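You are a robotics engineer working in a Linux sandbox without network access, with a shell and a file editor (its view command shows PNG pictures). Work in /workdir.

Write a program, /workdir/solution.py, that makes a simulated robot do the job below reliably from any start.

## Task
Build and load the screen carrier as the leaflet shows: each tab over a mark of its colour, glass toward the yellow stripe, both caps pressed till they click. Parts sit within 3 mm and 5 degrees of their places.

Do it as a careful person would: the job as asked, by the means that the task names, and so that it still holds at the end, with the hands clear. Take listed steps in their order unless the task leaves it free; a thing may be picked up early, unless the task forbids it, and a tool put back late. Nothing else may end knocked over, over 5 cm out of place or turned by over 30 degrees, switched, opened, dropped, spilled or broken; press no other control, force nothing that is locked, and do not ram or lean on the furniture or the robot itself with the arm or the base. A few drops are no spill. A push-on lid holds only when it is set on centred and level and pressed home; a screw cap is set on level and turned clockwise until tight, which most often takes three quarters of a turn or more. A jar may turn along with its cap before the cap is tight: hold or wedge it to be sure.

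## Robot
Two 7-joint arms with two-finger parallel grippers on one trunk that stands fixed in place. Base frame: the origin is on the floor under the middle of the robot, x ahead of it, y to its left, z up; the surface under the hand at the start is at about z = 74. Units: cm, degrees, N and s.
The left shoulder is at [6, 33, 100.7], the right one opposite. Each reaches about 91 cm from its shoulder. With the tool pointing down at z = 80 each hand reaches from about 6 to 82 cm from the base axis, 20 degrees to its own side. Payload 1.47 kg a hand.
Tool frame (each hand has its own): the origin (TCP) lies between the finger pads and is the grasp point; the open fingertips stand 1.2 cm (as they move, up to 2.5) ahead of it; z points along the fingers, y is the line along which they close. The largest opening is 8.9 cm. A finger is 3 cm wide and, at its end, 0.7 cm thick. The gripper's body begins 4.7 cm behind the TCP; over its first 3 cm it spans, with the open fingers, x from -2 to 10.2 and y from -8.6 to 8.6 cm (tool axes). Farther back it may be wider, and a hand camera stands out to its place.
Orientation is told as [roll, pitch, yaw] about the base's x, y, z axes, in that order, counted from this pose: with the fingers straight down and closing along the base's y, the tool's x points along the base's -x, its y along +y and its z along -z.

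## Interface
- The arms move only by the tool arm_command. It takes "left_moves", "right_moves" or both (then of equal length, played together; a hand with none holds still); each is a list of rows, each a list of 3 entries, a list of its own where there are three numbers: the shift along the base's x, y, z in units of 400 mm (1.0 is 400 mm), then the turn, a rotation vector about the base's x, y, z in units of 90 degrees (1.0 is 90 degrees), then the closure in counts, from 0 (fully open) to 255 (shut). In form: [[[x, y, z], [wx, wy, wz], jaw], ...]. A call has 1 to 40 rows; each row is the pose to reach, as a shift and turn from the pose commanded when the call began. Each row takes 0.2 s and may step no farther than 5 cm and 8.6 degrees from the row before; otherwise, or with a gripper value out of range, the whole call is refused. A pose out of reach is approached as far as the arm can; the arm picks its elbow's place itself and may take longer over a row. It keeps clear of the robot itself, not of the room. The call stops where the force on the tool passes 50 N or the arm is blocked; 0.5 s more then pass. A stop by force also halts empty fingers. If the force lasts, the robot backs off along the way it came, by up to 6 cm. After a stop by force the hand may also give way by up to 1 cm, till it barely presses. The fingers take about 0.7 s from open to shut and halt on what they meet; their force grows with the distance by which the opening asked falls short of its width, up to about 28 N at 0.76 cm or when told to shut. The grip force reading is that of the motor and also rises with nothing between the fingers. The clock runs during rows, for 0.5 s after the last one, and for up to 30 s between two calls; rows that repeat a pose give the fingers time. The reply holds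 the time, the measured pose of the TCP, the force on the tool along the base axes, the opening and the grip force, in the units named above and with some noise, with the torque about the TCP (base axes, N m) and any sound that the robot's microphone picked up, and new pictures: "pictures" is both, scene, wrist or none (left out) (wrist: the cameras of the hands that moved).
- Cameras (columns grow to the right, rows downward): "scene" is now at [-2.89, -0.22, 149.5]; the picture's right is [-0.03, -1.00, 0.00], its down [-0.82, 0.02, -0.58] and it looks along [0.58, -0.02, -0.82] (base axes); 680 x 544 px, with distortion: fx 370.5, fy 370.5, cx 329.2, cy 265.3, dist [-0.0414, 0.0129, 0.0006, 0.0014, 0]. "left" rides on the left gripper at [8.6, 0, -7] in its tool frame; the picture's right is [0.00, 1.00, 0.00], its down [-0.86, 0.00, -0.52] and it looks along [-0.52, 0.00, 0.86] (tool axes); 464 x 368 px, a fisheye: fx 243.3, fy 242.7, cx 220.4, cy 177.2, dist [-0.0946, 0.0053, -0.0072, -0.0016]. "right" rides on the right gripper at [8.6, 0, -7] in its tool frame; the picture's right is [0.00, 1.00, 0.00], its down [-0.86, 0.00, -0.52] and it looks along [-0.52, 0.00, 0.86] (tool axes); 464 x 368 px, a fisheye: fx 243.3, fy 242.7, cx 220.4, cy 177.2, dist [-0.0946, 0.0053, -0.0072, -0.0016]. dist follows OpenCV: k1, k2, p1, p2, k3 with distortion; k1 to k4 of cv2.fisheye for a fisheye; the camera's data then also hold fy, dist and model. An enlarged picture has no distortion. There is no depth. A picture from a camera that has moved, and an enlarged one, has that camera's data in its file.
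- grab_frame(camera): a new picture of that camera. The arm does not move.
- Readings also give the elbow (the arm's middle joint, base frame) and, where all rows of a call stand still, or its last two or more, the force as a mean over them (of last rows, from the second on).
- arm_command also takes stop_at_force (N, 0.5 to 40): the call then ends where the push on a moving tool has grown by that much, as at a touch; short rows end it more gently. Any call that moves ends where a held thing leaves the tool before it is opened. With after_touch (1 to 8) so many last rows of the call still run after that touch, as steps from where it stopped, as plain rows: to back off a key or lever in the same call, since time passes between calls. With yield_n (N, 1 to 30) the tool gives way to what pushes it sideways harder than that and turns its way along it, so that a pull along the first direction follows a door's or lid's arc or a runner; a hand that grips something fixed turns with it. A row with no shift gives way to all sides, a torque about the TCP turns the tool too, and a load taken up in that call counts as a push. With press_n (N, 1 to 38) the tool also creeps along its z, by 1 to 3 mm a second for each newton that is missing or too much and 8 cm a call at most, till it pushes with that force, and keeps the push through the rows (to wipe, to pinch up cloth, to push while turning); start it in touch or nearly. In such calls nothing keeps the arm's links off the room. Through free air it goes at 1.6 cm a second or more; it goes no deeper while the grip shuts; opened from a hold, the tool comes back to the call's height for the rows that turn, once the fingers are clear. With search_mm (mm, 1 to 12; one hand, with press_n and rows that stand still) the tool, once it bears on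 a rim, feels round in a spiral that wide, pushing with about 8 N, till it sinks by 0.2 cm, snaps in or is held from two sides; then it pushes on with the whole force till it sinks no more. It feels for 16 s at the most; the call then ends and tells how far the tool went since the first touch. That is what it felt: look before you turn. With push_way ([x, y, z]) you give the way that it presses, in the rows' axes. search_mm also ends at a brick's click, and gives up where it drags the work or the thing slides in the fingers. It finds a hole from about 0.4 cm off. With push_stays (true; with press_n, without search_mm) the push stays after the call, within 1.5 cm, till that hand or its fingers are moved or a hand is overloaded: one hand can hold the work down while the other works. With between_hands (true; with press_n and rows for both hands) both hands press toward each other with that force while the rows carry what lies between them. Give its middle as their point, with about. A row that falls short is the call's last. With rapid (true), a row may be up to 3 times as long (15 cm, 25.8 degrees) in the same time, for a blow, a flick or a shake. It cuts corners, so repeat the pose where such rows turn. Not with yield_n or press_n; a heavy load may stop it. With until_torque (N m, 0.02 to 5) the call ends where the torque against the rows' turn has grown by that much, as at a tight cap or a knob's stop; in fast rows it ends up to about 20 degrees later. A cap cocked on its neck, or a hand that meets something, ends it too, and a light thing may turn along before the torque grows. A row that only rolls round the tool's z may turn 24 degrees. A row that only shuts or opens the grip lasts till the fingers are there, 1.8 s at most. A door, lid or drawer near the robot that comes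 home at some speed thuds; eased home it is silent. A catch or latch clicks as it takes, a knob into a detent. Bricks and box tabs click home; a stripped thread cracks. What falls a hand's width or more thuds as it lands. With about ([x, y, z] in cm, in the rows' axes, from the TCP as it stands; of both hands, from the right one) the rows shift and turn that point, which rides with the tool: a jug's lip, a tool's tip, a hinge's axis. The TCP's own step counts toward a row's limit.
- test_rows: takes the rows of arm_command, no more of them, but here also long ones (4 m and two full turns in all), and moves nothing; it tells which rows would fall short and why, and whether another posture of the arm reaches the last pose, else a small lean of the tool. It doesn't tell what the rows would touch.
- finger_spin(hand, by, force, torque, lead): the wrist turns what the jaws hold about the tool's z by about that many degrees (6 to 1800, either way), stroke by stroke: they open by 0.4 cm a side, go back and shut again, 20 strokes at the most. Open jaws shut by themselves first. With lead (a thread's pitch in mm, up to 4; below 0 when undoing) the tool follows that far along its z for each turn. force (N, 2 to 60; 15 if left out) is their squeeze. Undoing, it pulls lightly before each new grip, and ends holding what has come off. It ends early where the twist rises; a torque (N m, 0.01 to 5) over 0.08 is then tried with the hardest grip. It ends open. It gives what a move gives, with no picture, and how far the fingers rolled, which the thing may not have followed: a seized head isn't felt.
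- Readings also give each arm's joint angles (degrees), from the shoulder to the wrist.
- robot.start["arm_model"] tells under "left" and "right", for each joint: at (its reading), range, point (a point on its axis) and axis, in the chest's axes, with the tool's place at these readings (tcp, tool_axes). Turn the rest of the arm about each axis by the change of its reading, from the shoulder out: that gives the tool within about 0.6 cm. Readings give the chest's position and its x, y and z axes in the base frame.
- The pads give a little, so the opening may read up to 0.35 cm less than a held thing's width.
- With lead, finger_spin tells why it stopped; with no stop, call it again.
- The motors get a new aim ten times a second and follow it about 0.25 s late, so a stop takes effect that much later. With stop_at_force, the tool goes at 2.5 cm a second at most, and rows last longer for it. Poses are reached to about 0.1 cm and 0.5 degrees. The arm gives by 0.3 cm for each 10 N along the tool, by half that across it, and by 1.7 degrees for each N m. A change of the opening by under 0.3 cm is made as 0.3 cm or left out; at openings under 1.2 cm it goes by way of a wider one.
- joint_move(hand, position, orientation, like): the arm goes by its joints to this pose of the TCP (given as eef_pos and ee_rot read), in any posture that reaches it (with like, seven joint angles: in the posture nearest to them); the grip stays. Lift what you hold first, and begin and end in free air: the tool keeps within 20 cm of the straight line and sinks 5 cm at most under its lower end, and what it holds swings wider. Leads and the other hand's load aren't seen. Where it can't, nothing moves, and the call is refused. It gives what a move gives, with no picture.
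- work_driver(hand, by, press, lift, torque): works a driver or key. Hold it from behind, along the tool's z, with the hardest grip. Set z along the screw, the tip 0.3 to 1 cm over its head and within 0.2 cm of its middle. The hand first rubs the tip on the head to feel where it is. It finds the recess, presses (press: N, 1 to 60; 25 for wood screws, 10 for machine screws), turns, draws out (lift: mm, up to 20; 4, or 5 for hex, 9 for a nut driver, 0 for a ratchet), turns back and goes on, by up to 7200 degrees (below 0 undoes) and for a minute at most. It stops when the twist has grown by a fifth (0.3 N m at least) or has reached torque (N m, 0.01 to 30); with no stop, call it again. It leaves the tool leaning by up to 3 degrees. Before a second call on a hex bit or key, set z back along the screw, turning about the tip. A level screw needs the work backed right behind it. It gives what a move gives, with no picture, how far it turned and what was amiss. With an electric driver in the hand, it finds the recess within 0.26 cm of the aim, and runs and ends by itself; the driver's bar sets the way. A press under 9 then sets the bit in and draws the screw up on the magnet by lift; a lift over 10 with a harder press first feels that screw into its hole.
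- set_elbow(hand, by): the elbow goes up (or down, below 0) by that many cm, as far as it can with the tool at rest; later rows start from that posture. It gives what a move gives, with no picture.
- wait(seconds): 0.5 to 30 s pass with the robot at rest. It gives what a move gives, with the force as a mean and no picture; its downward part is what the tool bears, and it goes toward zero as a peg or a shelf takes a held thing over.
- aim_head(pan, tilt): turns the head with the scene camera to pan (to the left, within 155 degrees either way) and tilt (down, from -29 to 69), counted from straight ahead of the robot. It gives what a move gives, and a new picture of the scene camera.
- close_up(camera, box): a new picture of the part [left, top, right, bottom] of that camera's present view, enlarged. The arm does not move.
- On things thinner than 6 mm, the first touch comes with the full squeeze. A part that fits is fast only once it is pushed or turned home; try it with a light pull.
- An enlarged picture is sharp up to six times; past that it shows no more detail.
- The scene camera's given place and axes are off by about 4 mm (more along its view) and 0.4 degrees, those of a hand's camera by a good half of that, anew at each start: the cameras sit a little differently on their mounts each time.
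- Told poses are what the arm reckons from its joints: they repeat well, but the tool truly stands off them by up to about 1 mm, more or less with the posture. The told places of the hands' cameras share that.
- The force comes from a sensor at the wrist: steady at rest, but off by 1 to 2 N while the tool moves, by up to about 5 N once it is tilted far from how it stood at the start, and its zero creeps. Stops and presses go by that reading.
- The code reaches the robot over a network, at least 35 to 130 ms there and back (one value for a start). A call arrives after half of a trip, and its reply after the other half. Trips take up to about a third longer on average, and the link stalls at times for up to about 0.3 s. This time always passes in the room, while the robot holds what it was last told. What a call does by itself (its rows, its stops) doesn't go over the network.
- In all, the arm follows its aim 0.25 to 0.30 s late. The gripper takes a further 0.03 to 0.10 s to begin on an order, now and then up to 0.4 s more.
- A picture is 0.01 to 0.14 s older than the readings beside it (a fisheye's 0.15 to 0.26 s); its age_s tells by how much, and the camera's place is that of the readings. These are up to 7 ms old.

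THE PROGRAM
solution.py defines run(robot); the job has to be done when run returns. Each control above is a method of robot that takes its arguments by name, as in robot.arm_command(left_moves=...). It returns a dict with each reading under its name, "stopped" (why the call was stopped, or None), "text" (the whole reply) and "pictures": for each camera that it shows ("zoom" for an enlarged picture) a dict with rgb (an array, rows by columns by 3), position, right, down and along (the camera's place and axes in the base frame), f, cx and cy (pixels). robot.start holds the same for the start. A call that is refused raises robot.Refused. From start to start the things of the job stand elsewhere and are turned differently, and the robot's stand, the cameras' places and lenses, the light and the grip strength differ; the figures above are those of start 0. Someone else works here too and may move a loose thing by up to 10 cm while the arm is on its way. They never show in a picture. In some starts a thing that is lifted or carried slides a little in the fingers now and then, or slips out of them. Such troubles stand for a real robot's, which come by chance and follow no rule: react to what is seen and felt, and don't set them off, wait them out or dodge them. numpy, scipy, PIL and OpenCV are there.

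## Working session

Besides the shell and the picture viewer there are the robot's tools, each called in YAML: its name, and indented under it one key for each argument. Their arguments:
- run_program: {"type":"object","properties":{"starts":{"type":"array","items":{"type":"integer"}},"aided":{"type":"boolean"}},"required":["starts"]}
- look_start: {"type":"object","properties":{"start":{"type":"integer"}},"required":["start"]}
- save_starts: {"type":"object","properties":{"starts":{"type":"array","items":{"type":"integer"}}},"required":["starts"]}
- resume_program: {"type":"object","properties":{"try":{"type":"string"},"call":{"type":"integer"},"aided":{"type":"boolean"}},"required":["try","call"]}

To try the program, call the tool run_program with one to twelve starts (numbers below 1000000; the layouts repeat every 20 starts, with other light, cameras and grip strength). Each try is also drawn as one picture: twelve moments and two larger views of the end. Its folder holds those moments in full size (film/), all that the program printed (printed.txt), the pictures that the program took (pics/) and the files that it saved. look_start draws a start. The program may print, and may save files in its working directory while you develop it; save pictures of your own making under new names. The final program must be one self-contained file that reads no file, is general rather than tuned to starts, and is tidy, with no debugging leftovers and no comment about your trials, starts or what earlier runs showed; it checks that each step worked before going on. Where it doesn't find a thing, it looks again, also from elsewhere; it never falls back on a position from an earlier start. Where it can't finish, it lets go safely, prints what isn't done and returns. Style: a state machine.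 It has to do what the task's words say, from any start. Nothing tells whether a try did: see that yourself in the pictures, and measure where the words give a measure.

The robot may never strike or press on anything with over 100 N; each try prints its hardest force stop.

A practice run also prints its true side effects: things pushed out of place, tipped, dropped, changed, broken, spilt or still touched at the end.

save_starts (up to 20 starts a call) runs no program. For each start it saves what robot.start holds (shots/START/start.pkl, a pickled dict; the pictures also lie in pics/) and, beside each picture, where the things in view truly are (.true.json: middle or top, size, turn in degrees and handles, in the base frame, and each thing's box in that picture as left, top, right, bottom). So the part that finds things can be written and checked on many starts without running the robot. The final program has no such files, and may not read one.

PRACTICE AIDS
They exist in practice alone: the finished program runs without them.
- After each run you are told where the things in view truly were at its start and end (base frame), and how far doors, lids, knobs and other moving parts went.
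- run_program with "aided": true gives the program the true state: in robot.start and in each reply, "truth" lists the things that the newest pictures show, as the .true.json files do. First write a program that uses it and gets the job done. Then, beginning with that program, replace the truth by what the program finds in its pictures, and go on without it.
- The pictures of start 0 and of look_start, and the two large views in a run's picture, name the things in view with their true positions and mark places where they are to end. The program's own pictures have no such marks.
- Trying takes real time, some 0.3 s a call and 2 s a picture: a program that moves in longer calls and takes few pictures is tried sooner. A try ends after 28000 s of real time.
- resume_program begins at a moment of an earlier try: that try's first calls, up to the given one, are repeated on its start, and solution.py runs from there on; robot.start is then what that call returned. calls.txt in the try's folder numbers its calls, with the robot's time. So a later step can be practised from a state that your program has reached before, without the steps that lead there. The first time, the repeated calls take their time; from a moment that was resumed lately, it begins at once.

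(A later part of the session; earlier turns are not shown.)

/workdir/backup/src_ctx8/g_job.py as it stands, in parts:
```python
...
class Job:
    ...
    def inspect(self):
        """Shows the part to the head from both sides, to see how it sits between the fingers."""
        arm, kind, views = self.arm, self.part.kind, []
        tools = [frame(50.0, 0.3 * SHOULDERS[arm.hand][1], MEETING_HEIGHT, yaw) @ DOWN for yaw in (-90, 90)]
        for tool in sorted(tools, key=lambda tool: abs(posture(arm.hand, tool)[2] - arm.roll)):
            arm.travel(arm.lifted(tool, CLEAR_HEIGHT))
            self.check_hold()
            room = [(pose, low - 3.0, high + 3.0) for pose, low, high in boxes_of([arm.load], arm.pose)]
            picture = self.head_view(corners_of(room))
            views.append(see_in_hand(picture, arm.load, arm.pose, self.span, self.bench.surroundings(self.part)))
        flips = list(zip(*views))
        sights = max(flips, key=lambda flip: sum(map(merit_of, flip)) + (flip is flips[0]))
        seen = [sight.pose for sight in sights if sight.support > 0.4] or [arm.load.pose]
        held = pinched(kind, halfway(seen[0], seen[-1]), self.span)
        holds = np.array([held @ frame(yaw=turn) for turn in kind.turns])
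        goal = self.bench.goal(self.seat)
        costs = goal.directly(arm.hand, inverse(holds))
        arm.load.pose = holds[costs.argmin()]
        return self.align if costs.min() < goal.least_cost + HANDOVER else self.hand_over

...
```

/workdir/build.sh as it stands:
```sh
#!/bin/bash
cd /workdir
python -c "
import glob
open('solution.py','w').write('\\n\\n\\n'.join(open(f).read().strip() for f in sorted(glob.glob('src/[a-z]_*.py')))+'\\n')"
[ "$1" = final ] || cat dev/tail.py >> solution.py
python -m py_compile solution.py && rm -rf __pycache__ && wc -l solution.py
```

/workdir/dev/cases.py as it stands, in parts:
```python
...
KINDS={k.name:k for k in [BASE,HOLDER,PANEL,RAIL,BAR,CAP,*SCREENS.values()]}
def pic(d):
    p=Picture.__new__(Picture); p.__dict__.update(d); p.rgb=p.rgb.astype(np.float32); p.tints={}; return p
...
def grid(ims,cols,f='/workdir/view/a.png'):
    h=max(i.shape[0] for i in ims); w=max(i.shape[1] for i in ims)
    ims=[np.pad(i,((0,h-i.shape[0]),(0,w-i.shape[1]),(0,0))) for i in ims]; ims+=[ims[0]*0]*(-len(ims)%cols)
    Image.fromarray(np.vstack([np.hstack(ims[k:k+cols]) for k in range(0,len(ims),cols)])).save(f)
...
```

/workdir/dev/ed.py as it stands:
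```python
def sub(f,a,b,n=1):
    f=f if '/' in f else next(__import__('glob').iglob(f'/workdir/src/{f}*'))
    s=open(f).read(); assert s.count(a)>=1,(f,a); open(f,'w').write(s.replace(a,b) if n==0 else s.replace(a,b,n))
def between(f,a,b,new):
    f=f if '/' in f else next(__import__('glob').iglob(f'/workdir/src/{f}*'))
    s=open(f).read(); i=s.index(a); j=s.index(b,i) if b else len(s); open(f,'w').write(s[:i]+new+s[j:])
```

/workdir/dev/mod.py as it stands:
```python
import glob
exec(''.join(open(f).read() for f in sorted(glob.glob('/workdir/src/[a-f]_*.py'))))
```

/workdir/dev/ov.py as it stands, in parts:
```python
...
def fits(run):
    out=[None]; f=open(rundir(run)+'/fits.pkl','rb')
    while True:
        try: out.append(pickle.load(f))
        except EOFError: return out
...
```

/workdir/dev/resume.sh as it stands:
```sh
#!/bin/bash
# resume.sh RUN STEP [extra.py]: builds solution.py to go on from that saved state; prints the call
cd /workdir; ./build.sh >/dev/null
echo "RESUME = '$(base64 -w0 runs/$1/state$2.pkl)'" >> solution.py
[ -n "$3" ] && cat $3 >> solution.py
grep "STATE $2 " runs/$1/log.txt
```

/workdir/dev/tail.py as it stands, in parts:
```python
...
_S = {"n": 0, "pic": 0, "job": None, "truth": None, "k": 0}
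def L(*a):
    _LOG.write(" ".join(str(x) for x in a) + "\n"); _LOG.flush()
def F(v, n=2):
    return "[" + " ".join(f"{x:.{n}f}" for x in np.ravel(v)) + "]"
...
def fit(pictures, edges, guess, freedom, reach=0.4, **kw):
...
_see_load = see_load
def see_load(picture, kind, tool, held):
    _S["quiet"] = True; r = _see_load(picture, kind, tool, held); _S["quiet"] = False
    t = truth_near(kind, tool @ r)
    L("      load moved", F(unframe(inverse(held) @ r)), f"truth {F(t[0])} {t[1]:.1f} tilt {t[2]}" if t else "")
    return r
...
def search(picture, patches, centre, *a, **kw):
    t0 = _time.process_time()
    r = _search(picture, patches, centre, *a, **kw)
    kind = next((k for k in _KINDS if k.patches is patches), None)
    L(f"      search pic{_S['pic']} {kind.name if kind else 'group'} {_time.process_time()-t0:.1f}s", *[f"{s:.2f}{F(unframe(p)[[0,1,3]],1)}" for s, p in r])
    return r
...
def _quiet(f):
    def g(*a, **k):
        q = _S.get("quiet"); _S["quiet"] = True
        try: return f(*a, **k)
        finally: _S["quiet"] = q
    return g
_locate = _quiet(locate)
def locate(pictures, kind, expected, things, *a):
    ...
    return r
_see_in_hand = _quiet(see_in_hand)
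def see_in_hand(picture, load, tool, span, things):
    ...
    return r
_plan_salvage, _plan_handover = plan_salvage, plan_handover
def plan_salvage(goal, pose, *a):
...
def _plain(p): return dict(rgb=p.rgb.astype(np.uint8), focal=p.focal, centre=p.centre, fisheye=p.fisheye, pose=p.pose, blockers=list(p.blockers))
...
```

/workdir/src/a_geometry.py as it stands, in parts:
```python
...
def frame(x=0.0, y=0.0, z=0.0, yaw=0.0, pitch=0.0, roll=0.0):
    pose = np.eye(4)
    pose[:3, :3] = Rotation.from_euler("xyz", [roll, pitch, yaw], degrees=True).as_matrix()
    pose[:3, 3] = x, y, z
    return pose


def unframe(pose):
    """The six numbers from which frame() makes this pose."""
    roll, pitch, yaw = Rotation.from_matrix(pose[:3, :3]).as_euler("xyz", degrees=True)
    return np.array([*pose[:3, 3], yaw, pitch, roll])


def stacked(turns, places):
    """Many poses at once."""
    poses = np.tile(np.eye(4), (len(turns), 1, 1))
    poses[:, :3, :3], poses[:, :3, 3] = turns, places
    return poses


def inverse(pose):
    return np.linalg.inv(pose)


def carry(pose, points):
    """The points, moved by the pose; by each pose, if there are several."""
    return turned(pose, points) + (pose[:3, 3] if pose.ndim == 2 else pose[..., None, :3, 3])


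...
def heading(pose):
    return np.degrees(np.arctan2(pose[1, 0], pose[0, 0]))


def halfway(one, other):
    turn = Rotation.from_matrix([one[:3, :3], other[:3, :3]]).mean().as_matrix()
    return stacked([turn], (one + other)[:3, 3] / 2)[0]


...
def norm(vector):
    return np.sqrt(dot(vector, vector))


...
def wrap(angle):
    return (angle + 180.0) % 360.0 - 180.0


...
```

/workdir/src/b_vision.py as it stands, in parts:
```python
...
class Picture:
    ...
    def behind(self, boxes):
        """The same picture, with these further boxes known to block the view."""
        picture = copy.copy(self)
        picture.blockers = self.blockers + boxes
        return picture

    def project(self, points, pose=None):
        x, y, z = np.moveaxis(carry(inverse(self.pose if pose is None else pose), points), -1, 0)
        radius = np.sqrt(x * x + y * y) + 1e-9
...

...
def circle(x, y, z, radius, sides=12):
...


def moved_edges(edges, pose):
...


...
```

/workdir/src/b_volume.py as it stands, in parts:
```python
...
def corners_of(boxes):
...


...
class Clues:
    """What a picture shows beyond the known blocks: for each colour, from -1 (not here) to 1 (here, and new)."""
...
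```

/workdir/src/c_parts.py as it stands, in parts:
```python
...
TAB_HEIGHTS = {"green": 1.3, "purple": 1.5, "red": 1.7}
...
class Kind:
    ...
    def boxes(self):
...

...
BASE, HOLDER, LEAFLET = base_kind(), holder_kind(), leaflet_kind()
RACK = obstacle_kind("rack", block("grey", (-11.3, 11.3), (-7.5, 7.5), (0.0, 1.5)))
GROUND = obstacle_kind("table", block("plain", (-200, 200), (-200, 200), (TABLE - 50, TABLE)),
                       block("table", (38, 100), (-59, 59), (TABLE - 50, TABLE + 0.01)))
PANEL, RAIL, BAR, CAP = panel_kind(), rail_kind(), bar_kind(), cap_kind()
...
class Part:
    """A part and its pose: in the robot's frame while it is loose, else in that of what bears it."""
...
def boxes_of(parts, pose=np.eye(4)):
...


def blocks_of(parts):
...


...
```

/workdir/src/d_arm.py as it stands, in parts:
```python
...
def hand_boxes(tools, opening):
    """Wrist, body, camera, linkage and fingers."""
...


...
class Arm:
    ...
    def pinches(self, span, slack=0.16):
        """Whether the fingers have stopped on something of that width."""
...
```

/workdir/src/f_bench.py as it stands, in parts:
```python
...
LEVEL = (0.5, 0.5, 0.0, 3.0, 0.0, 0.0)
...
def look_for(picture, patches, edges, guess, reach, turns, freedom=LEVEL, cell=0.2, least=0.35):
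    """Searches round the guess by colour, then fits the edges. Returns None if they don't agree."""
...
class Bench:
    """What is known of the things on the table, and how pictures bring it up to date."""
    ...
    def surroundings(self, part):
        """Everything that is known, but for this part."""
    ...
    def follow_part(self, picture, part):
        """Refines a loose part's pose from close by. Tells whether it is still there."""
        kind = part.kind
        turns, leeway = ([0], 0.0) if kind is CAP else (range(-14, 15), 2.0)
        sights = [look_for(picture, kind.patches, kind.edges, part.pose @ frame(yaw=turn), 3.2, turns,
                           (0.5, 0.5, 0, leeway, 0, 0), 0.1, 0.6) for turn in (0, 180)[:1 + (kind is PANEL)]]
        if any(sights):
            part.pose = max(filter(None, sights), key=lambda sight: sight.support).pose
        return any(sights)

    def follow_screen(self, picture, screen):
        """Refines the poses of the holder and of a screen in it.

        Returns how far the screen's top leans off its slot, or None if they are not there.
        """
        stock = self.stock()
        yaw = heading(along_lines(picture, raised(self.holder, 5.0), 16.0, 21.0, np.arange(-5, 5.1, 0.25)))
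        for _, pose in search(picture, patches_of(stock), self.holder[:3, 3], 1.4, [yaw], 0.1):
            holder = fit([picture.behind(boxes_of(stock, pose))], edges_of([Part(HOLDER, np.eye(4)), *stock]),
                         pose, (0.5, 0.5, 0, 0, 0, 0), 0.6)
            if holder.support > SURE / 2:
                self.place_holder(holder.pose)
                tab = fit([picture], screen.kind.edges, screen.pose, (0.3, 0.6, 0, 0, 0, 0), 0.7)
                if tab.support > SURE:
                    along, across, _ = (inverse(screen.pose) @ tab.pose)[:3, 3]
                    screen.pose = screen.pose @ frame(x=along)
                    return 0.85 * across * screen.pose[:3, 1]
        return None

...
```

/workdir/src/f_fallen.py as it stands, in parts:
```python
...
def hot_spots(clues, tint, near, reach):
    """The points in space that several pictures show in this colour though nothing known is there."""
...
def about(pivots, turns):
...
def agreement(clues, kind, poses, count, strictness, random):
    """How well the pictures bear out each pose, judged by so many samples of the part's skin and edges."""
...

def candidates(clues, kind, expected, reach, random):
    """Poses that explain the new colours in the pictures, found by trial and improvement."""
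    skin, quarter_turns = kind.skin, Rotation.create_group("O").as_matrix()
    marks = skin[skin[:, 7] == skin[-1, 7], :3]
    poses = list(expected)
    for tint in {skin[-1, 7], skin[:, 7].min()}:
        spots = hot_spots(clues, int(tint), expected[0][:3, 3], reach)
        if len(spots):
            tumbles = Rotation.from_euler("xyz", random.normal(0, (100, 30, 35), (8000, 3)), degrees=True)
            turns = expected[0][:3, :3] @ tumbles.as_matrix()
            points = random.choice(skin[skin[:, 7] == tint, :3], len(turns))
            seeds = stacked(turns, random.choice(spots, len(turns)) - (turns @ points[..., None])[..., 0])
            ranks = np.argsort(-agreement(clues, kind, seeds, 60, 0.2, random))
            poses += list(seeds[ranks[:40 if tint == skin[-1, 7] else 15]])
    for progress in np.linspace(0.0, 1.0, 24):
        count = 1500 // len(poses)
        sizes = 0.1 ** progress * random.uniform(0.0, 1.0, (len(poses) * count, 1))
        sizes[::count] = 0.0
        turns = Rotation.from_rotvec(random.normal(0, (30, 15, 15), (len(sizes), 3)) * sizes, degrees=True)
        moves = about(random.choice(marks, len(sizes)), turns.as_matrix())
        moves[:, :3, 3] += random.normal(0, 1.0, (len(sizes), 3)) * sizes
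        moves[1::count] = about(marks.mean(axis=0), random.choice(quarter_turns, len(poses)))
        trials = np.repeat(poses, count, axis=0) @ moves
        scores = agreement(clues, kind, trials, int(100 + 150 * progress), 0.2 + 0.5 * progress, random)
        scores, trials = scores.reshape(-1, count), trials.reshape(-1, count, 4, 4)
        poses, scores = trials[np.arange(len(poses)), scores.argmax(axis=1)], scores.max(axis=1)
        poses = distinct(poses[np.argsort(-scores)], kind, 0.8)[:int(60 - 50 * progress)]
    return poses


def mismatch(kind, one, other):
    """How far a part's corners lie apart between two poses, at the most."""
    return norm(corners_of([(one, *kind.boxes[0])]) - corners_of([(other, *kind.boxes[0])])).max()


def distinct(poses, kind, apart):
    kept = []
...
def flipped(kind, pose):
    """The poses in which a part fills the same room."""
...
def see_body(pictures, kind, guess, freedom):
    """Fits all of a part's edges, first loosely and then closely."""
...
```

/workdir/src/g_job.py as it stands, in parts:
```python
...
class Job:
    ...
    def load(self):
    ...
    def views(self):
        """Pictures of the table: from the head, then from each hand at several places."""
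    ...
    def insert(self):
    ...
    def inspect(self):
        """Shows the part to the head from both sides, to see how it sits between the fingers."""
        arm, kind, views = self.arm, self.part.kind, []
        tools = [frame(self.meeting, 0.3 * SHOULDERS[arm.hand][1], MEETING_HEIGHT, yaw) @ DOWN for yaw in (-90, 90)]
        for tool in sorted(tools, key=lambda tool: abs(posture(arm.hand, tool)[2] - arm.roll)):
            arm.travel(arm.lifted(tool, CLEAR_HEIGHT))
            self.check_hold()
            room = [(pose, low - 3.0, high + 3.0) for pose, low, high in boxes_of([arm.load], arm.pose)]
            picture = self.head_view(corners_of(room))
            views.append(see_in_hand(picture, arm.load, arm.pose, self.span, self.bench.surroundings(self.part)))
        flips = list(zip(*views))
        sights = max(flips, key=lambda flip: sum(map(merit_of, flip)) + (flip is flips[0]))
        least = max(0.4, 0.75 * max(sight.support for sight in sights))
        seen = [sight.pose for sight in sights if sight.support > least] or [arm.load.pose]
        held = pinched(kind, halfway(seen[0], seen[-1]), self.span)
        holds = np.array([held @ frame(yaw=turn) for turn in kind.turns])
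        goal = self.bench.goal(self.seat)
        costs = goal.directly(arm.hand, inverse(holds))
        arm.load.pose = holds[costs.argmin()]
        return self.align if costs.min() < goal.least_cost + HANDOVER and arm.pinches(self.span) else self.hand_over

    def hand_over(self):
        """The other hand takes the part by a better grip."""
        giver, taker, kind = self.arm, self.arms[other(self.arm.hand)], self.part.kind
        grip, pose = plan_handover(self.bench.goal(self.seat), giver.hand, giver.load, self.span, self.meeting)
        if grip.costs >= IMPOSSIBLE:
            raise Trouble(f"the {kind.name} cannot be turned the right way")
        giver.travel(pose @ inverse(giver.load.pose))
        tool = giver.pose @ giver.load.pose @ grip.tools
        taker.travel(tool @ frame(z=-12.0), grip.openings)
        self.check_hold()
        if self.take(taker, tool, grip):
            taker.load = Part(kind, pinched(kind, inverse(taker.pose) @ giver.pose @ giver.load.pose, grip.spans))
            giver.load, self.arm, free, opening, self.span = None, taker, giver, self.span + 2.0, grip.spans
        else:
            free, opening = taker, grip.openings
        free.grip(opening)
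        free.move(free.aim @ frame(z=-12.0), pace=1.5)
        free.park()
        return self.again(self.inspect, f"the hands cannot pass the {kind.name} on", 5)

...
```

View /workdir/view/a.png

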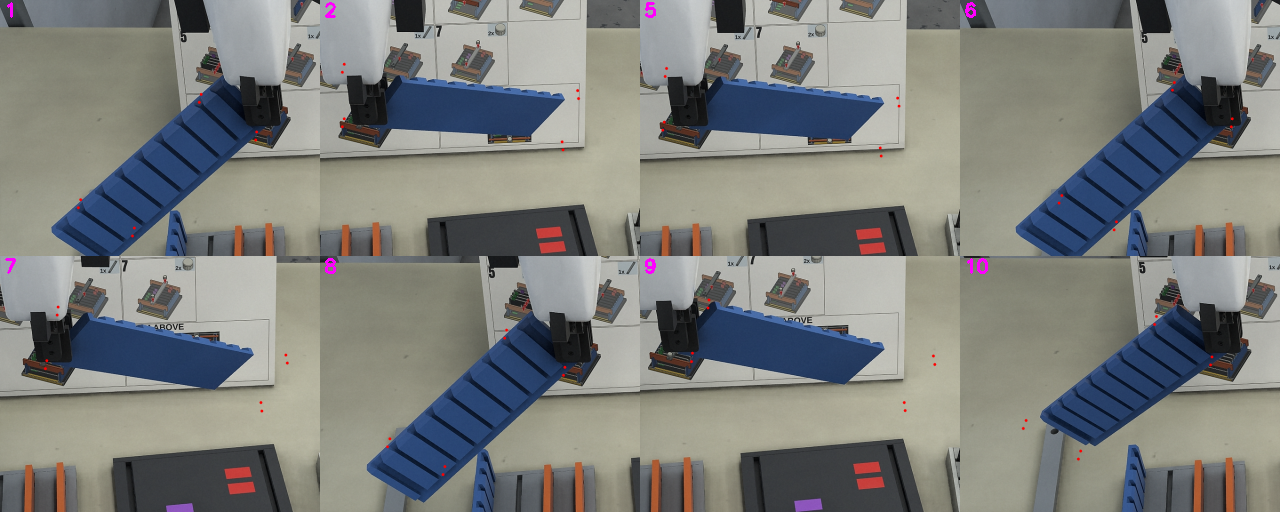

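```bash
cd /workdir && cat > dev/insp.py <<'EOF'
import sys,re,glob,pickle
n=0
for d in sorted(glob.glob('/workdir/runs/0[3-9]*')):
    try: L=open(d+'/log.txt').read().split('\n')
    except: continue
    for i,l in enumerate(L):
        if l.startswith('inspect'):
            blk=[]
            for m in L[i+1:i+40]:
                blk.append(m)
                if 'in hand' in m: break
            H=[m.split() for m in blk if re.match(r'\s+hand\d+ ',m)]
            if len(H)!=2: continue
            o=[float(re.search(r' o (\S+)',m)[1]) for m in blk if ' o ' in m][-1]
            try: span=pickle.load(open(f'{d}/{H[0][0]}.pkl','rb'))['span']
            except Exception: continue
            S=[[float(x.split('/')[0]) for x in h if '/' in x] for h in H]
            best=max(zip(*S),key=sum); n+=1
            if o-span>0.12 or min(best)<0.42: print(d[14:].replace('start',''),H[0][0],l.split()[2],f'o-span {o-span:.2f}',best,blk[-1].split('truth')[1][:40])
print(n)
EOF
python dev/insp.py; cat > dev/facing.py <<'EOF'
import sys,re,glob
R=[]
for d in sorted(glob.glob('/workdir/runs/0[2-9]*')):
    try: L=open(d+'/log.txt').read().split('\n')
    except: continue
    for i,l in enumerate(L):
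        if l.startswith('find_part side'):
            S=[]
            for m in L[i+1:i+14]:
                if not m.startswith(' '): break
                k=re.search(r'fit(\d+) pic\d+ side panel sup (\S+) of (\d+)',m)
                if k: S.append((float(k[2]),int(k[3]),int(k[1])))
            if S: R.append((max(S)[0],d[14:],S,m[:12]))
R.sort(); print(len(R))
for r in R[:14]: print(*r)
EOF
python dev/facing.py
```

```text
031_63 hand1 screen o-span 0.21 (0.37, 0.64)  [-0.17 -0.22 0.10] -0.1 -> align
031_63 hand3 screen o-span 0.26 (0.37, 0.6)  [-0.12 -0.17 0.04] -0.1 -> align
031_63 hand5 screen o-span 0.26 (0.15, 0.64)  [-0.21 -0.12 0.04] 0.1 -> align
031_63 hand7 screen o-span 0.26 (0.14, 0.62)  [-0.16 -0.08 0.02] -0.1 -> align
031_65 hand3 screen o-span 0.20 (0.63, 0.68)  [0.11 -0.01 0.10] 1.8 -> hand_over
040_69 hand7 panel o-span 0.00 (0.71, 0.34)  [0.26 0.09 -0.09] 55.1 -> hand_over
040_70 hand11 rail o-span -0.01 (0.27, 0.38)  [0.00 -0.13 -0.04] 0.0 -> hand_over
040_70 hand15 rail o-span 0.00 (0.36, 0.52)  [0.07 0.01 -0.02] 0.1 -> align
040_72 hand11 rail o-span 0.01 (0.56, 0.41)  [0.10 -0.01 -0.13] -0.3 -> align
040_73 hand5 panel o-span 0.04 (0.66, 0.33)  [-1.92 -0.04 -0.13] 39.1 -> hand_over
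040_73 hand9 rail o-span 0.00 (0.48, 0.3)  [-0.19 0.01 0.11] -28.6 -> hand_over
040_73 hand11 rail o-span 0.00 (0.45, 0.36)  [-0.18 -0.00 0.04] -0.3 -> align
040_73 hand13 rail o-span 0.00 (0.33, 0.2)  [0.08 0.05 -0.03] 0.1 -> align
041_74 hand7 bar o-span 0.04 (0.4, 0.67)  [-0.10 -0.01 -0.05] 0.0 -> align
041_75 hand3 screen o-span 0.16 (0.68, 0.65)  [-0.11 0.09 0.07] 1.2 -> hand_over
041_76 hand1 rail o-span 0.00 (0.39, 0.43)  [0.06 -0.02 0.04] 0.3 -> align
041_76 hand5 bar o-span 0.00 (0.3, 0.52)  [0.65 -0.03 -1.00] -0.0 -> hand_over
041_91 hand5 bar o-span 0.08 (0.31, 0.59)  [-0.02 -0.05 -0.01] 0.0 -> align
050_1000 hand1 panel o-span 0.22 (0.43, 0.18)  None None -> hand_over
050_1000 hand3 panel o-span 0.22 (0.23, 0.44)  None None -> hand_over
050_1000 hand5 panel o-span 0.22 (0.21, 0.54)  None None -> hand_over
050_1000 hand7 panel o-span 0.18 (0.19, 0.51)  None None -> hand_over
050_1000 hand9 panel o-span 0.02 (0.18, 0.78)  None None -> hand_over
050_1009 hand1 rail o-span 0.02 (0.38, 0.43)  None None -> hand_over
050_1009 hand3 rail o-span 0.02 (0.43, 0.41)  None None -> hand_over
127
183
0.61 021_start0 [(0.61, 120, 13)] grasp side p
0.71 050_start1009 [(0.57, 120, 15), (0.71, 120, 16)] !! AGAIN the
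0.74 020_start8 [(0.74, 120, 14)] grasp side p
0.75 050_start1009 [(0.51, 120, 17), (0.75, 68, 18)] !! AGAIN the
0.77 021_start19 [(0.77, 98, 13)] grasp side p
0.83 021_start8 [(0.83, 120, 14)] grasp side p
0.91 041_start91 [(0.91, 93, 23), (0.65, 63, 24)] grasp side p
0.93 020_start1 [(0.93, 120, 9)] grasp side p
0.93 023_start41 [(0.93, 120, 9), (0.7, 120, 10)] grasp side p
0.94 021_start17 [(0.94, 120, 9)] grasp side p
0.94 044_start111 [(0.94, 115, 23), (0.69, 115, 24)] grasp side p
0.95 021_start13 [(0.95, 120, 9)] grasp side p
0.95 040_start73 [(0.95, 111, 15), (0.68, 111, 16)] !! AGAIN the
0.95 043_start101 [(0.95, 120, 15), (0.66, 120, 16)] grasp side p
```

```bash
cd /workdir && cat > /tmp/e6.py <<'EOF'
import sys; sys.path.insert(0,'/workdir/dev')
from ed import *
between('f_fallen','def see_in_hand','',
'''def clues_in_hand(picture, tool, span, things):
    return Clues(picture, blocks_of(things) + [(pose, "black", low, high) for pose, low, high in hand_boxes(tool, span)])


def see_in_hand(clues, tool, load, span):
    """The fit, in the tool's frame, of a part that may have slid and turned between the fingers; for each flip."""
    kind, picture = load.kind, clues.picture.behind(hand_boxes(tool, span))

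    def refined(pose):
        for reach in (0.6, 0.3):
            hidden = picture.behind(boxes_of([Part(kind, pose)], tool))
            sight = fit([hidden], moved_edges(kind.contour, pose), tool, (0.5, 0.05, 0.5, 0.3, 3.0, 0.3), reach)
            sight.pose = pose = inverse(tool) @ sight.pose @ pose
        return sight

    shifts = itertools.product(np.arange(-2.4, 2.5, 0.4), np.arange(-2.4, 2.5, 0.4), range(-30, 31, 3))
    slides = np.array([frame(x, 0.0, z + 1.5, pitch=pitch) @ frame(z=-1.5) for x, z, pitch in shifts])
    scores = agreement([clues], kind, tool @ slides @ load.pose, 200, 0.7, np.random.default_rng(0))
    sights = [refined(pose @ frame(x=along)) for pose in (load.pose, slides[scores.argmax()] @ load.pose)
              for along in (0.0, -0.8, 0.8)]
    best = max(sights, key=lambda sight: sight.support + 0.04 * (sight is sights[0]))
    return [best, *map(refined, flipped(kind, best.pose)[1:] if kind in (PANEL, RAIL) else [])]


def see_wedged(views, load, random):
    """The pose in the tool's frame of a part that may be wedged askew. Each view has its clues and the tool's pose."""
    pose = load.pose
    for size in np.geomspace(1.0, 0.04, 16):
        turns = Rotation.from_rotvec(random.normal(0, 20 * size, (1000, 3)), degrees=True)
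        trials = about(np.array([0.0, 0.0, 1.5]), turns.as_matrix()) @ pose
        trials[:, :3, 3] += random.normal(0, size, (1000, 3)) * (1.0, 0.3, 1.0)
        pose = trials[sum(agreement([clues], load.kind, tool @ trials, 300, 0.7, random) for clues, tool in views).argmax()]
    return pose
''')
EOF
python /tmp/e6.py; cat > dev/t_wedge.py <<'EOF'
import sys,time,re,collections; sys.path.insert(0,'/workdir/dev')
from cases import *
NAMES={"side panel":("ribbed",270,3.3),"cross rail":("notched",0,0.7),"keeper bar":("keeper",90,0.5)}
for c,h in TAB_HEIGHTS.items(): NAMES[f"{c} screen"]=(c,180,(7.4-h)/2)
def err(d,kind,pose):
    name,_,dz=NAMES[kind.name]; c=carry(pose,(0,0,-dz))
    T=[t for t in d['truth'] or [] if name in t['name']]
    if not T: return np.zeros(3)
    t=min(T,key=lambda t:np.linalg.norm(t['centre']-c)); return pose[:3,:3].T@(t['centre']-c)
ims=[]
for a in sys.argv[1:]:
  r,cs=a.split(':')
  for c in map(int,cs.split(',')):
    D=[pickle.load(open(f'/workdir/runs/{r}/hand{k}.pkl','rb')) for k in (c,c+1)]; kind=KINDS[D[0]['kind']]
    V=[(clues_in_hand(pic(d['picture']),d['tool'],d['span'],[Part(KINDS.get(n) or {'table':GROUND,'rack':RACK,'leaflet':LEAFLET}[n],p) for n,p in d['things']]),d['tool']) for d in D]
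    t0=time.time(); P=[see_wedged(V,Part(kind,D[0]['held']),np.random.default_rng(s)) for s in (0,1)]; pose=P[0]
    print(r,c,kind.name,f'{(time.time()-t0)/2:.1f}s','across',np.degrees(np.arcsin(pose[[0,2],1])).round(1),'repeat',round(mismatch(kind,*P),2),'old',round(mismatch(kind,pose,D[1]['found'][0]),2),'err',err(D[1],kind,D[1]['tool']@pose).round(1))
    for d in D:
        im=d['picture']['rgb'].copy(); p=pic(d['picture'])
        for x,y in p.project(corners_of([(d['tool']@pose,*kind.boxes[0])])): cv2.circle(im,(int(x),int(y)),3,(255,0,0),-1)
        s=300/max(im.shape[:2]); im=cv2.resize(im,None,fx=s,fy=s,interpolation=cv2.INTER_AREA); ims.append(im)
grid(ims,4)
EOF
python dev/t_wedge.py 050_start1000:1,7,9 031_start63:5 031_start65:3 041_start75:3
```

```text
050_start1000 1 side panel 1.6s across [-11.2 -45.6] repeat 6.79 old 13.26 err [0. 0. 0.]
050_start1000 7 side panel 1.6s across [13.3 51.3] repeat 1.76 old 11.88 err [0. 0. 0.]
050_start1000 9 side panel 1.5s across [17.7 55.7] repeat 14.66 old 10.78 err [0. 0. 0.]
031_start63 5 red screen 1.6s across [ 0.9 -0.7] repeat 1.46 old 0.29 err [-0.1 -0.1 -0. ]
031_start65 3 purple screen 1.6s across [-0.3 89.7] repeat 0.37 old 0.37 err [0.1 0.  0. ]
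041_start75 3 green screen 1.6s across [ 0.6 89.3] repeat 1.84 old 1.7 err [-1.8  0.1  0. ]
```

View /workdir/view/a.png

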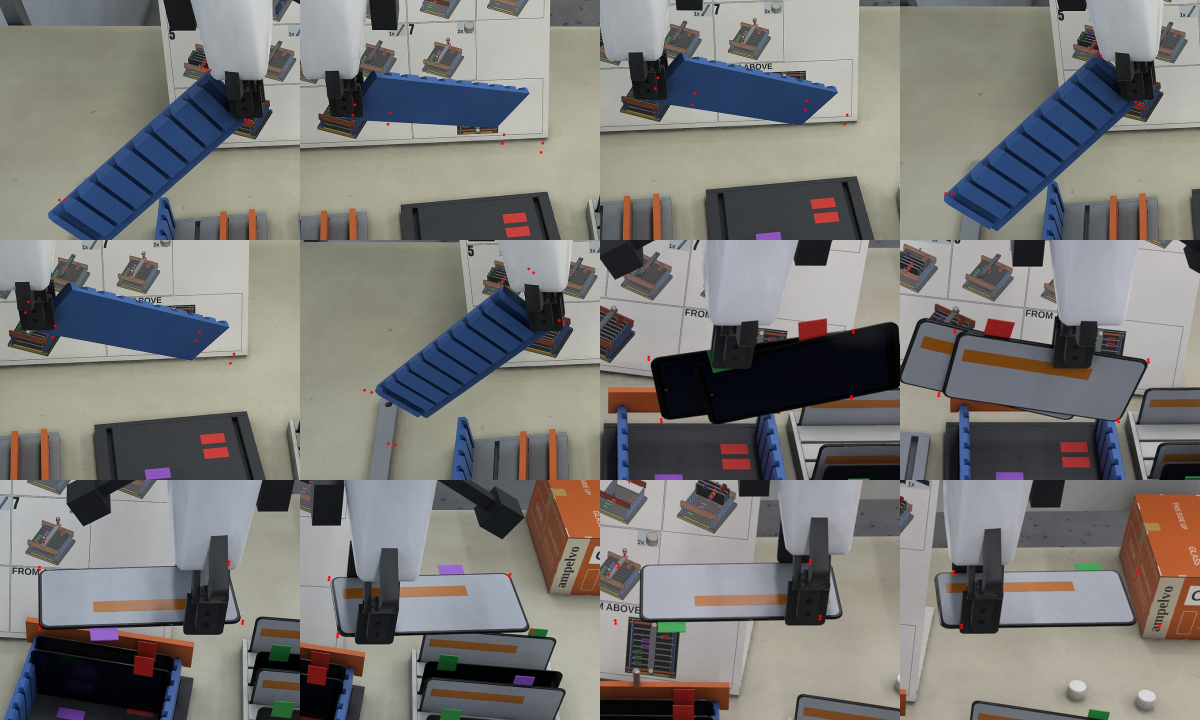

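```bash
cd /workdir && cat > /tmp/e7.py <<'EOF'
import sys; sys.path.insert(0,'/workdir/dev')
from ed import *
between('f_fallen','def clues_in_hand','',
'''def clues_in_hand(picture, tool, span, things):
    """What a picture shows beyond the hand and the known things, all in the tool's frame."""
    picture.pose = inverse(tool) @ picture.pose
    known = [(inverse(tool) @ pose, *rest) for pose, *rest in blocks_of(things)]
    return Clues(picture, known + [(pose, "black", low, high) for pose, low, high in hand_boxes(np.eye(4), span)])


def see_in_hand(clues, load, span):
    """The fit of a part that may have slid and turned between the fingers; one for each flip."""
    kind, picture = load.kind, clues.picture.behind(hand_boxes(np.eye(4), span))

    def refined(pose):
        for reach in (0.6, 0.3):
            hidden = picture.behind(boxes_of([Part(kind, pose)]))
            sight = fit([hidden], moved_edges(kind.contour, pose), np.eye(4), (0.5, 0.05, 0.5, 0.3, 3.0, 0.3), reach)
            sight.pose = pose = sight.pose @ pose
        return sight

    shifts = itertools.product(np.arange(-2.4, 2.5, 0.4), np.arange(-2.4, 2.5, 0.4), range(-30, 31, 3))
    slides = np.array([frame(x, 0.0, z + 1.5, pitch=pitch) @ frame(z=-1.5) for x, z, pitch in shifts])
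    scores = agreement([clues], kind, slides @ load.pose, 200, 0.7, np.random.default_rng(0))
    sights = [refined(pose @ frame(x=along)) for pose in (load.pose, slides[scores.argmax()] @ load.pose)
              for along in (0.0, -0.8, 0.8)]
    best = max(sights, key=lambda sight: sight.support + 0.04 * (sight is sights[0]))
    return [best, *map(refined, flipped(kind, best.pose)[1:] if kind in (PANEL, RAIL) else [])]


def see_wedged(clues, load, random):
    """The pose of a part that may be wedged askew between the fingers, from several views."""
    turns = Rotation.from_rotvec(random.normal(0, 25, (8000, 3)), degrees=True)
    seeds = about(np.array([0.0, 0.0, 1.5]), turns.as_matrix()) @ load.pose
    ranks = np.argsort(-agreement(clues, load.kind, seeds, 60, 0.2, random))
    return improved(clues, load.kind, seeds[ranks[:40]], random)[0]
''')
between('f_fallen','def candidates','def mismatch','''def candidates(clues, kind, expected, reach, random):
    """Poses that explain the new colours in the pictures."""
    skin, poses = kind.skin, list(expected)
    for tint in {skin[-1, 7], skin[:, 7].min()}:
        spots = hot_spots(clues, int(tint), expected[0][:3, 3], reach)
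        if len(spots):
            tumbles = Rotation.from_euler("xyz", random.normal(0, (100, 30, 35), (8000, 3)), degrees=True)
            turns = expected[0][:3, :3] @ tumbles.as_matrix()
            points = random.choice(skin[skin[:, 7] == tint, :3], len(turns))
            seeds = stacked(turns, random.choice(spots, len(turns)) - (turns @ points[..., None])[..., 0])
            ranks = np.argsort(-agreement(clues, kind, seeds, 60, 0.2, random))
            poses += list(seeds[ranks[:40 if tint == skin[-1, 7] else 15]])
    return improved(clues, kind, poses, random)


def improved(clues, kind, poses, random):
    """The poses to which ever finer trials lead from these, the best first."""
    marks = kind.skin[kind.skin[:, 7] == kind.skin[-1, 7], :3]
    quarter_turns = Rotation.create_group("O").as_matrix()
    for progress in np.linspace(0.0, 1.0, 24):
        count = 1500 // len(poses)
        sizes = 0.1 ** progress * random.uniform(0.0, 1.0, (len(poses) * count, 1))
        sizes[::count] = 0.0
        turns = Rotation.from_rotvec(random.normal(0, (30, 15, 15), (len(sizes), 3)) * sizes, degrees=True)
        moves = about(random.choice(marks, len(sizes)), turns.as_matrix())
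        moves[:, :3, 3] += random.normal(0, 1.0, (len(sizes), 3)) * sizes
        moves[1::count] = about(marks.mean(axis=0), random.choice(quarter_turns, len(poses)))
        trials = np.repeat(poses, count, axis=0) @ moves
        scores = agreement(clues, kind, trials, int(100 + 150 * progress), 0.2 + 0.5 * progress, random)
        scores, trials = scores.reshape(-1, count), trials.reshape(-1, count, 4, 4)
        poses, scores = trials[np.arange(len(poses)), scores.argmax(axis=1)], scores.max(axis=1)
        poses = distinct(poses[np.argsort(-scores)], kind, 0.8)[:int(60 - 50 * progress)]
    return poses


''')
sub('/workdir/dev/t_wedge.py',"V=[(clues_in_hand(","V=[clues_in_hand(")
sub('/workdir/dev/t_wedge.py',"d['things']]),d['tool']) for d in D]","d['things']]) for d in D]")
sub('/workdir/dev/t_wedge.py',"round(mismatch(kind,*P),2)","round(min(mismatch(kind,P[0],q) for q in flipped(kind,P[1])),2)")
EOF
python /tmp/e7.py; python dev/t_wedge.py 050_start1000:1,3,7,9 031_start65:3 041_start75:3
```

```text
050_start1000 1 side panel 2.8s across [ 22.5 -13.1] repeat 7.37 old 12.5 err [0. 0. 0.]
050_start1000 3 side panel 2.6s across [ 22.5 -12.8] repeat 1.49 old 25.2 err [0. 0. 0.]
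050_start1000 7 side panel 2.6s across [-2.4 44.9] repeat 6.07 old 23.28 err [0. 0. 0.]
050_start1000 9 side panel 2.6s across [-5.3 39.3] repeat 9.47 old 11.96 err [0. 0. 0.]
031_start65 3 purple screen 2.5s across [-0.6 88.8] repeat 0.21 old 0.39 err [ 0.1  0.  -0. ]
041_start75 3 green screen 2.6s across [ 0.3 89.5] repeat 0.09 old 0.4 err [-0.   0.1  0. ]
```

View /workdir/view/a.png

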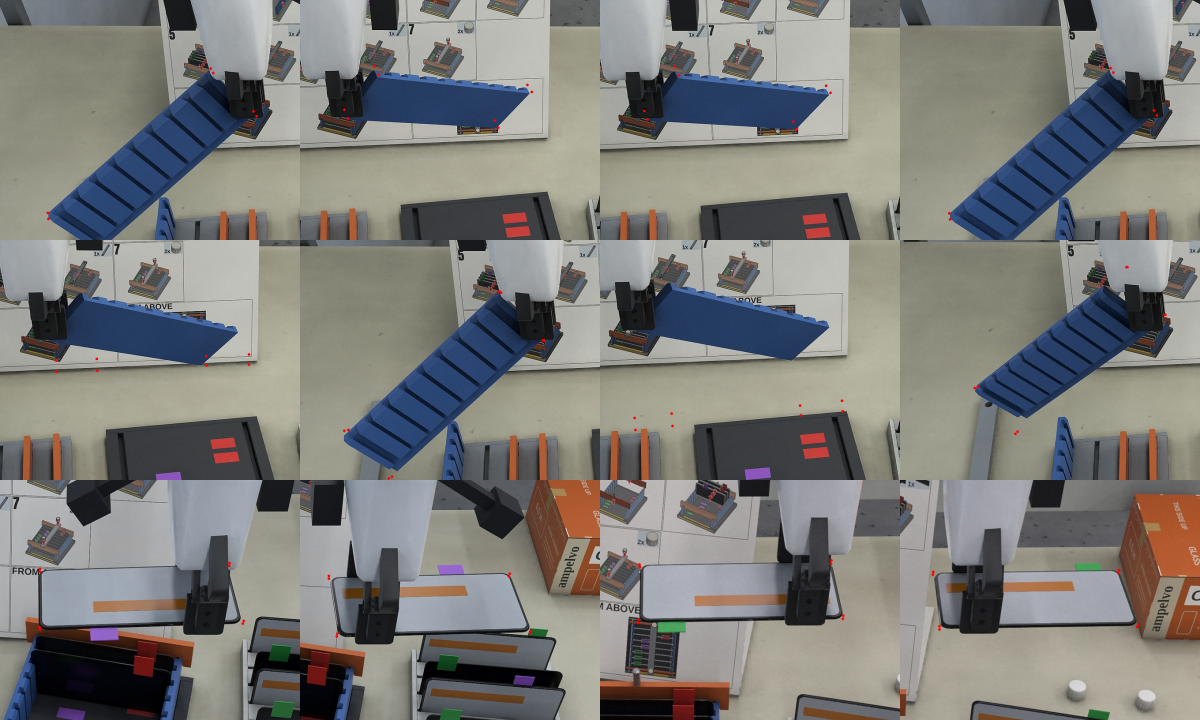

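```bash
cd /workdir && cat > /tmp/e8.py <<'EOF'
import sys; sys.path.insert(0,'/workdir/dev')
from ed import *
between('f_fallen','def see_wedged','',
'''def see_wedged(clues, load, span, random):
    """The pose of a part that may be wedged askew between the fingers, from two views."""
    turns = Rotation.from_rotvec(random.normal(0, 25, (8000, 3)), degrees=True)
    seeds = about(np.array([0.0, 0.0, 1.5]), turns.as_matrix()) @ load.pose
    ranks = np.argsort(-agreement(clues, load.kind, seeds, 100, 0.7, random))
    pictures = [each.picture.behind(hand_boxes(np.eye(4), span)) for each in clues]
    pairs = [[see_body([picture], load.kind, pose, (0.3, 0.3, 0.3, 1.0, 1.0, 2.0)) for picture in pictures]
             for pose in improved(clues, load.kind, seeds[ranks[:40]], random)]
    first, second = max(pairs, key=lambda pair: min(sight.support for sight in pair))
    print([[round(s.support,2) for s in p] for p in pairs])
    return halfway(first.pose, second.pose)
''')
sub('/workdir/dev/t_wedge.py',"Part(kind,D[0]['held']),np","Part(kind,D[0]['held']),D[0]['span'],np")
EOF
python /tmp/e8.py; python dev/t_wedge.py 050_start1000:1,3,5,7 | sed 's/np.float64//g; s/[()]//g'
```

```text
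[[0.85, 0.71], [0.63, 0.44], [0.4, 0.26], [0.42, 0.42], [0.37, 0.11], [0.44, 0.1], [0.41, 0.17], [0.62, 0.56], [0.24, 0.2], [0.37, 0.08]]
[[0.36, 0.41], [0.0, 0.14], [0.85, 0.75], [0.23, 0.0], [0.27, 0.45], [0.83, 0.71], [0.19, 0.41], [0.39, 0.21], [0.35, 0.08], [0.32, 0.08]]
050_start1000 1 side panel 3.8s across [ 22.5 -13.6] repeat 0.09 old 12.6 err [0. 0. 0.]
[[0.79, 0.88], [0.47, 0.29], [0.0, 0.41], [0.15, 0.42], [0.12, 0.31], [0.12, 0.39], [0.37, 0.29], [0.11, 0.36]]
[[0.66, 0.87], [0.79, 0.82], [0.26, 0.89], [0.53, 0.67], [0.53, 0.39], [0.73, 0.87], [0.21, 0.29], [0.21, 0.31], [0.24, 0.39], [0.27, 0.39]]
050_start1000 3 side panel 4.0s across [ 21.8 -13.7] repeat 0.27 old 11.35 err [0. 0. 0.]
[[0.14, 0.39], [0.78, 0.86], [0.0, 0.36], [0.18, 0.5], [0.2, 0.43], [0.22, 0.31], [0.06, 0.36], [0.25, 0.56], [0.11, 0.44]]
[[0.78, 0.85], [0.77, 0.83], [0.36, 0.86], [0.23, 0.29], [0.27, 0.85], [0.34, 0.62], [0.1, 0.37], [0.22, 0.24], [0.08, 0.42], [0.06, 0.39]]
050_start1000 5 side panel 4.0s across [ 21.6 -13.6] repeat 0.03 old 11.0 err [0. 0. 0.]
[[0.37, 0.47], [0.36, 0.41], [0.19, 0.78], [0.36, 0.29], [0.47, 0.71], [0.22, 0.79], [0.36, 0.5], [0.22, 0.78], [0.16, 0.47], [0.31, 0.39]]
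[[0.43, 0.58], [0.52, 0.88], [0.18, 0.78], [0.0, 0.8], [0.18, 0.74], [0.22, 0.88], [0.2, 0.21], [0.36, 0.68], [0.13, 0.87], [0.05, 0.59]]
050_start1000 7 side panel 3.9s across [ 9.9 46. ] repeat 5.33 old 10.38 err [0. 0. 0.]
```

```bash
cd /workdir && cat > /tmp/e9.py <<'EOF'
import sys; sys.path.insert(0,'/workdir/dev')
from ed import *
sub('f_fallen','''    print([[round(s.support,2) for s in p] for p in pairs])
''','')
sub('f_fallen','''    return Clues(picture, known + [(pose, "black", low, high) for pose, low, high in hand_boxes(np.eye(4), span)])
''','''    hand = hand_boxes(np.eye(4), span)
    clues = Clues(picture, known + [(pose, "black", low, high) for pose, low, high in hand])
    clues.picture = picture.behind(hand)
    return clues
''')
sub('f_fallen','def see_in_hand(clues, load, span):','def see_in_hand(clues, load):')
sub('f_fallen','''    kind, picture = load.kind, clues.picture.behind(hand_boxes(np.eye(4), span))
''','''    kind = load.kind
''')
sub('f_fallen','''hidden = picture.behind(boxes_of([Part(kind, pose)]))
            sight = fit([hidden], moved''','''hidden = clues.picture.behind(boxes_of([Part(kind, pose)]))
            sight = fit([hidden], moved''')
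sub('f_fallen','def see_wedged(clues, load, span, random):','def see_wedged(clues, load, random):')
sub('f_fallen','''    pictures = [each.picture.behind(hand_boxes(np.eye(4), span)) for each in clues]
    pairs = [[see_body([picture], load.kind, pose, (0.3, 0.3, 0.3, 1.0, 1.0, 2.0)) for picture in pictures]
''','''    pairs = [[see_body([each.picture], load.kind, pose, (0.3, 0.3, 0.3, 1.0, 1.0, 2.0)) for each in clues]
''')
sub('g_job','''            views.append(see_in_hand(picture, arm.load, arm.pose, self.span, self.bench.surroundings(self.part)))
        flips = list(zip(*views))
''','''            views.append(clues_in_hand(picture, arm.pose, self.span, self.bench.surroundings(self.part)))
        if not arm.pinches(self.span):
            arm.load.pose = see_wedged(views, arm.load, self.random)
            return self.hand_over
        flips = list(zip(*(see_in_hand(view, arm.load) for view in views)))
''')
sub('g_job',"HANDOVER and arm.pinches(self.span) else","HANDOVER else")
sub('g_job','''pass the {kind.name} on", 5)''','''pass the {kind.name} on", 8)''')
between('f_bench','''        sights = [look_for(picture, kind.patches, kind.edges, part.pose @''','''    def follow_screen''','''        freedom = (0.5, 0.5, 0, leeway, 0, 0)
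        sight = look_for(picture, kind.patches, kind.edges, part.pose, 3.2, turns, freedom, 0.1, 0.6)
        if sight and kind is PANEL:     # only an exact fit shows on which side the ribs are
            sight = max((fit([picture], kind.edges, sight.pose @ frame(x=along, yaw=turn), freedom, 0.3)
                         for along in (0.0, -0.4, 0.4) for turn in (0, 180)), key=lambda sight: sight.support)
        if sight:
            part.pose = sight.pose
        return bool(sight)

''')
T='/workdir/dev/tail.py'
between(T,'_see_in_hand = _quiet','_plan_salvage, _plan_handover =','''_clues_in_hand = clues_in_hand
def clues_in_hand(picture, tool, span, things):
    j = _S["job"]; _S["hand"] = _S.get("hand", 0) + 1
    d = dict(picture=_plain(picture), kind=j.load.kind.name, held=j.load.pose, tool=tool, span=span, things=[(p.kind.name, p.pose) for p in things], found=[j.load.pose], truth=_S["truth"])
    _pickle.dump(d, open(f"hand{_S['hand']}.pkl", "wb"))
    c = _clues_in_hand(picture, tool, span, things); c.dev = _S["hand"], d
    return c
_see_in_hand = _quiet(see_in_hand)
def see_in_hand(clues, load):
    r = _see_in_hand(clues, load); n, d = clues.dev; d["found"] = [s.pose for s in r]
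    _pickle.dump(d, open(f"hand{n}.pkl", "wb"))
    L(f"      hand{n}", *[f"{s.support:.2f}/{s.visible}" for s in r], "moved", F(unframe(inverse(load.pose) @ r[0].pose), 1))
    return r
_see_wedged = _quiet(see_wedged)
def see_wedged(clues, load, random):
    r = _see_wedged(clues, load, random); L("      WEDGED", F(unframe(inverse(load.pose) @ r), 1)); return r
''')
sub('/workdir/dev/t_wedge.py',"D[0]['span'],np","np")
EOF
python /tmp/e9.py; cat > dev/t_face.py <<'EOF'
# follow_part for panels on saved pictures, with the prior turned either way
import sys,re,os; sys.path.insert(0,'/workdir/dev')
from ov import *
R=[]
for run in sorted(os.listdir('/workdir/runs')):
    if run[:3] not in sys.argv[1].split(','): continue
    L=open(f'/workdir/runs/{run}/log.txt').read().split('\n'); F=fits(run)
    for i,l in enumerate(L):
        if l.startswith('find_part side'):
            k=[re.search(r'fit(\d+) pic\d+ side panel',m) for m in L[i+1:i+9]]; k=[int(x[1]) for x in k if x]
            if not k: continue
            d=F[k[0]]; p=picture(run,d); out=[]
            for turn in (0,180):
                part=Part(PANEL,d['guess']@frame(0.3,0.4,yaw=turn)); ok=Bench().follow_part(p,part)
                out.append((ok,round(heading(part.pose)),fit([p],PANEL.edges,part.pose,(0.1,0.1,0,0.1,0,0),0.1).support))
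            R.append((min(o[2] for o in out),run,out))
R.sort(); print(len(R),'disagree',sum(abs(wrap(r[2][0][1]-r[2][1][1]))>3 or not all(o[0] for o in r[2]) for r in R))
for r in R[:6]: print(r[1],[(a,b,round(float(c),2)) for a,b,c in r[2]])
EOF
python dev/t_face.py 043,044,050,041; python dev/t_wedge.py 050_start1000:1; grep -h -A3 "^      panel sup" runs/04[34]*/log.txt runs/050*/log.txt | grep "fit.*side panel" | awk '{print $6}' | sort | head -8 | tr '\n' ' '
```

```text
78 disagree 4
041_start88 [(True, 166, 1.0), (False, -14, 0.0)]
044_start115 [(True, 174, 0.98), (False, -6, 0.0)]
044_start114 [(True, 178, 0.95), (False, -2, 0.26)]
043_start107 [(True, -171, 0.97), (False, 9, 0.29)]
050_start1009 [(True, 175, 0.99), (True, 175, 0.79)]
041_start91 [(True, -178, 0.91), (True, -178, 0.91)]
050_start1000 1 side panel 4.1s across [ 22.5 -13.6] repeat 0.09 old 12.6 err [0. 0. 0.]
0.53 0.82 0.84 0.87 0.87 0.88 0.88 0.89 
```

```bash
cd /workdir && cat > /tmp/e10.py <<'EOF'
import sys; sys.path.insert(0,'/workdir/dev')
from ed import *
between('f_bench','''        sight = look_for(picture, kind.patches, kind.edges, part.pose, 3.2''','''    def follow_screen''','''        for turn in (0, 180)[:1 + (kind is PANEL)]:
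            sight = look_for(picture, kind.patches, kind.edges, part.pose @ frame(yaw=turn), 3.2, turns, freedom, 0.1, 0.6)
            if sight:
                part.pose = facing(picture, sight.pose) if kind is PANEL else sight.pose
                return True
        return False

''')
sub('f_bench','''        freedom = (0.5, 0.5, 0, leeway, 0, 0)
''','')
sub('f_bench','''            sight = look_for(picture, kind.patches, kind.edges, part.pose @ frame(yaw=turn), 3.2, turns, freedom, 0.1, 0.6)
''','''            sight = look_for(picture, kind.patches, kind.edges, part.pose @ frame(yaw=turn), 3.2, turns,
                             (0.5, 0.5, 0, leeway, 0, 0), 0.1, 0.6)
''')
sub('f_bench','''def see_load(''','''def facing(picture, panel):
    """The pose of a standing panel, turned if need be: only an exact fit shows on which side its ribs are."""
    guesses = [panel @ frame(x=along, yaw=turn) for along in (0.0, -0.3, 0.3, -0.6, 0.6) for turn in (0, 180)]
    return max((fit([picture], PANEL.edges, guess, LEVEL, 0.3) for guess in guesses), key=lambda sight: sight.support).pose


def see_load(''')
sub('f_bench','''    return max((fit([picture], PANEL.edges, guess, LEVEL, 0.3) for guess in guesses), key=lambda sight: sight.support).pose
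''','''    sights = [fit([picture], PANEL.edges, guess, LEVEL, 0.3) for guess in guesses]
    return max(sights, key=lambda sight: sight.support).pose
''')
sub('/workdir/dev/tail.py','_locate = _quiet(locate)','''_facing = _quiet(facing)
def facing(picture, panel):
    r = _facing(picture, panel); L("      facing", F(unframe(inverse(panel) @ r))); return r
_locate = _quiet(locate)''')
EOF
python /tmp/e10.py; python dev/t_face.py 043,044,050,041; dev/resume.sh 050_start1000 0 <(echo "STOP_AFTER = 2")
```

```text
78 disagree 0
050_start1009 [(True, 175, 0.99), (True, 175, 0.79)]
041_start91 [(True, -178, 0.91), (True, -178, 0.91)]
044_start111 [(True, -178, 0.94), (True, -178, 0.94)]
043_start101 [(True, -176, 0.95), (True, -176, 0.95)]
043_start109 [(True, 175, 0.95), (True, 175, 0.95)]
044_start114 [(True, 178, 0.95), (True, 178, 0.95)]
STATE 0 call 40
```

```bash
cd /workdir && cat > /tmp/t.py <<'EOF'
import sys; sys.path.insert(0,'/workdir/dev')
from ov import *
F=fits('050_start1009')
for k in (15,17,19,21):
    d=F[k]; p=picture('050_start1009',d)
    for turn in (0,180):
        part=Part(PANEL,d['guess']@frame(0.3,0.4,yaw=turn)); Bench().follow_part(p,part); s=fit([p],PANEL.edges,part.pose,(0.1,0.1,0,0.1,0,0),0.1)
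        print(k,turn,unframe(part.pose)[[0,1,3]].round(2),round(s.support,2),s.visible)
EOF
python /tmp/t.py
```

```text
15 0 [ 62.09  31.13 174.95] 0.97 120
15 180 [ 62.09  31.13 174.95] 0.97 120
17 0 [ 61.77  27.34 174.95] 0.99 120
17 180 [ 59.37  27.55 175.01] 0.79 120
19 0 [ 62.09  31.13 174.97] 0.97 120
19 180 [ 62.09  31.13 174.97] 0.97 120
21 0 [ 62.08  31.13 174.97] 0.97 120
21 180 [ 62.08  31.13 174.97] 0.97 120
```

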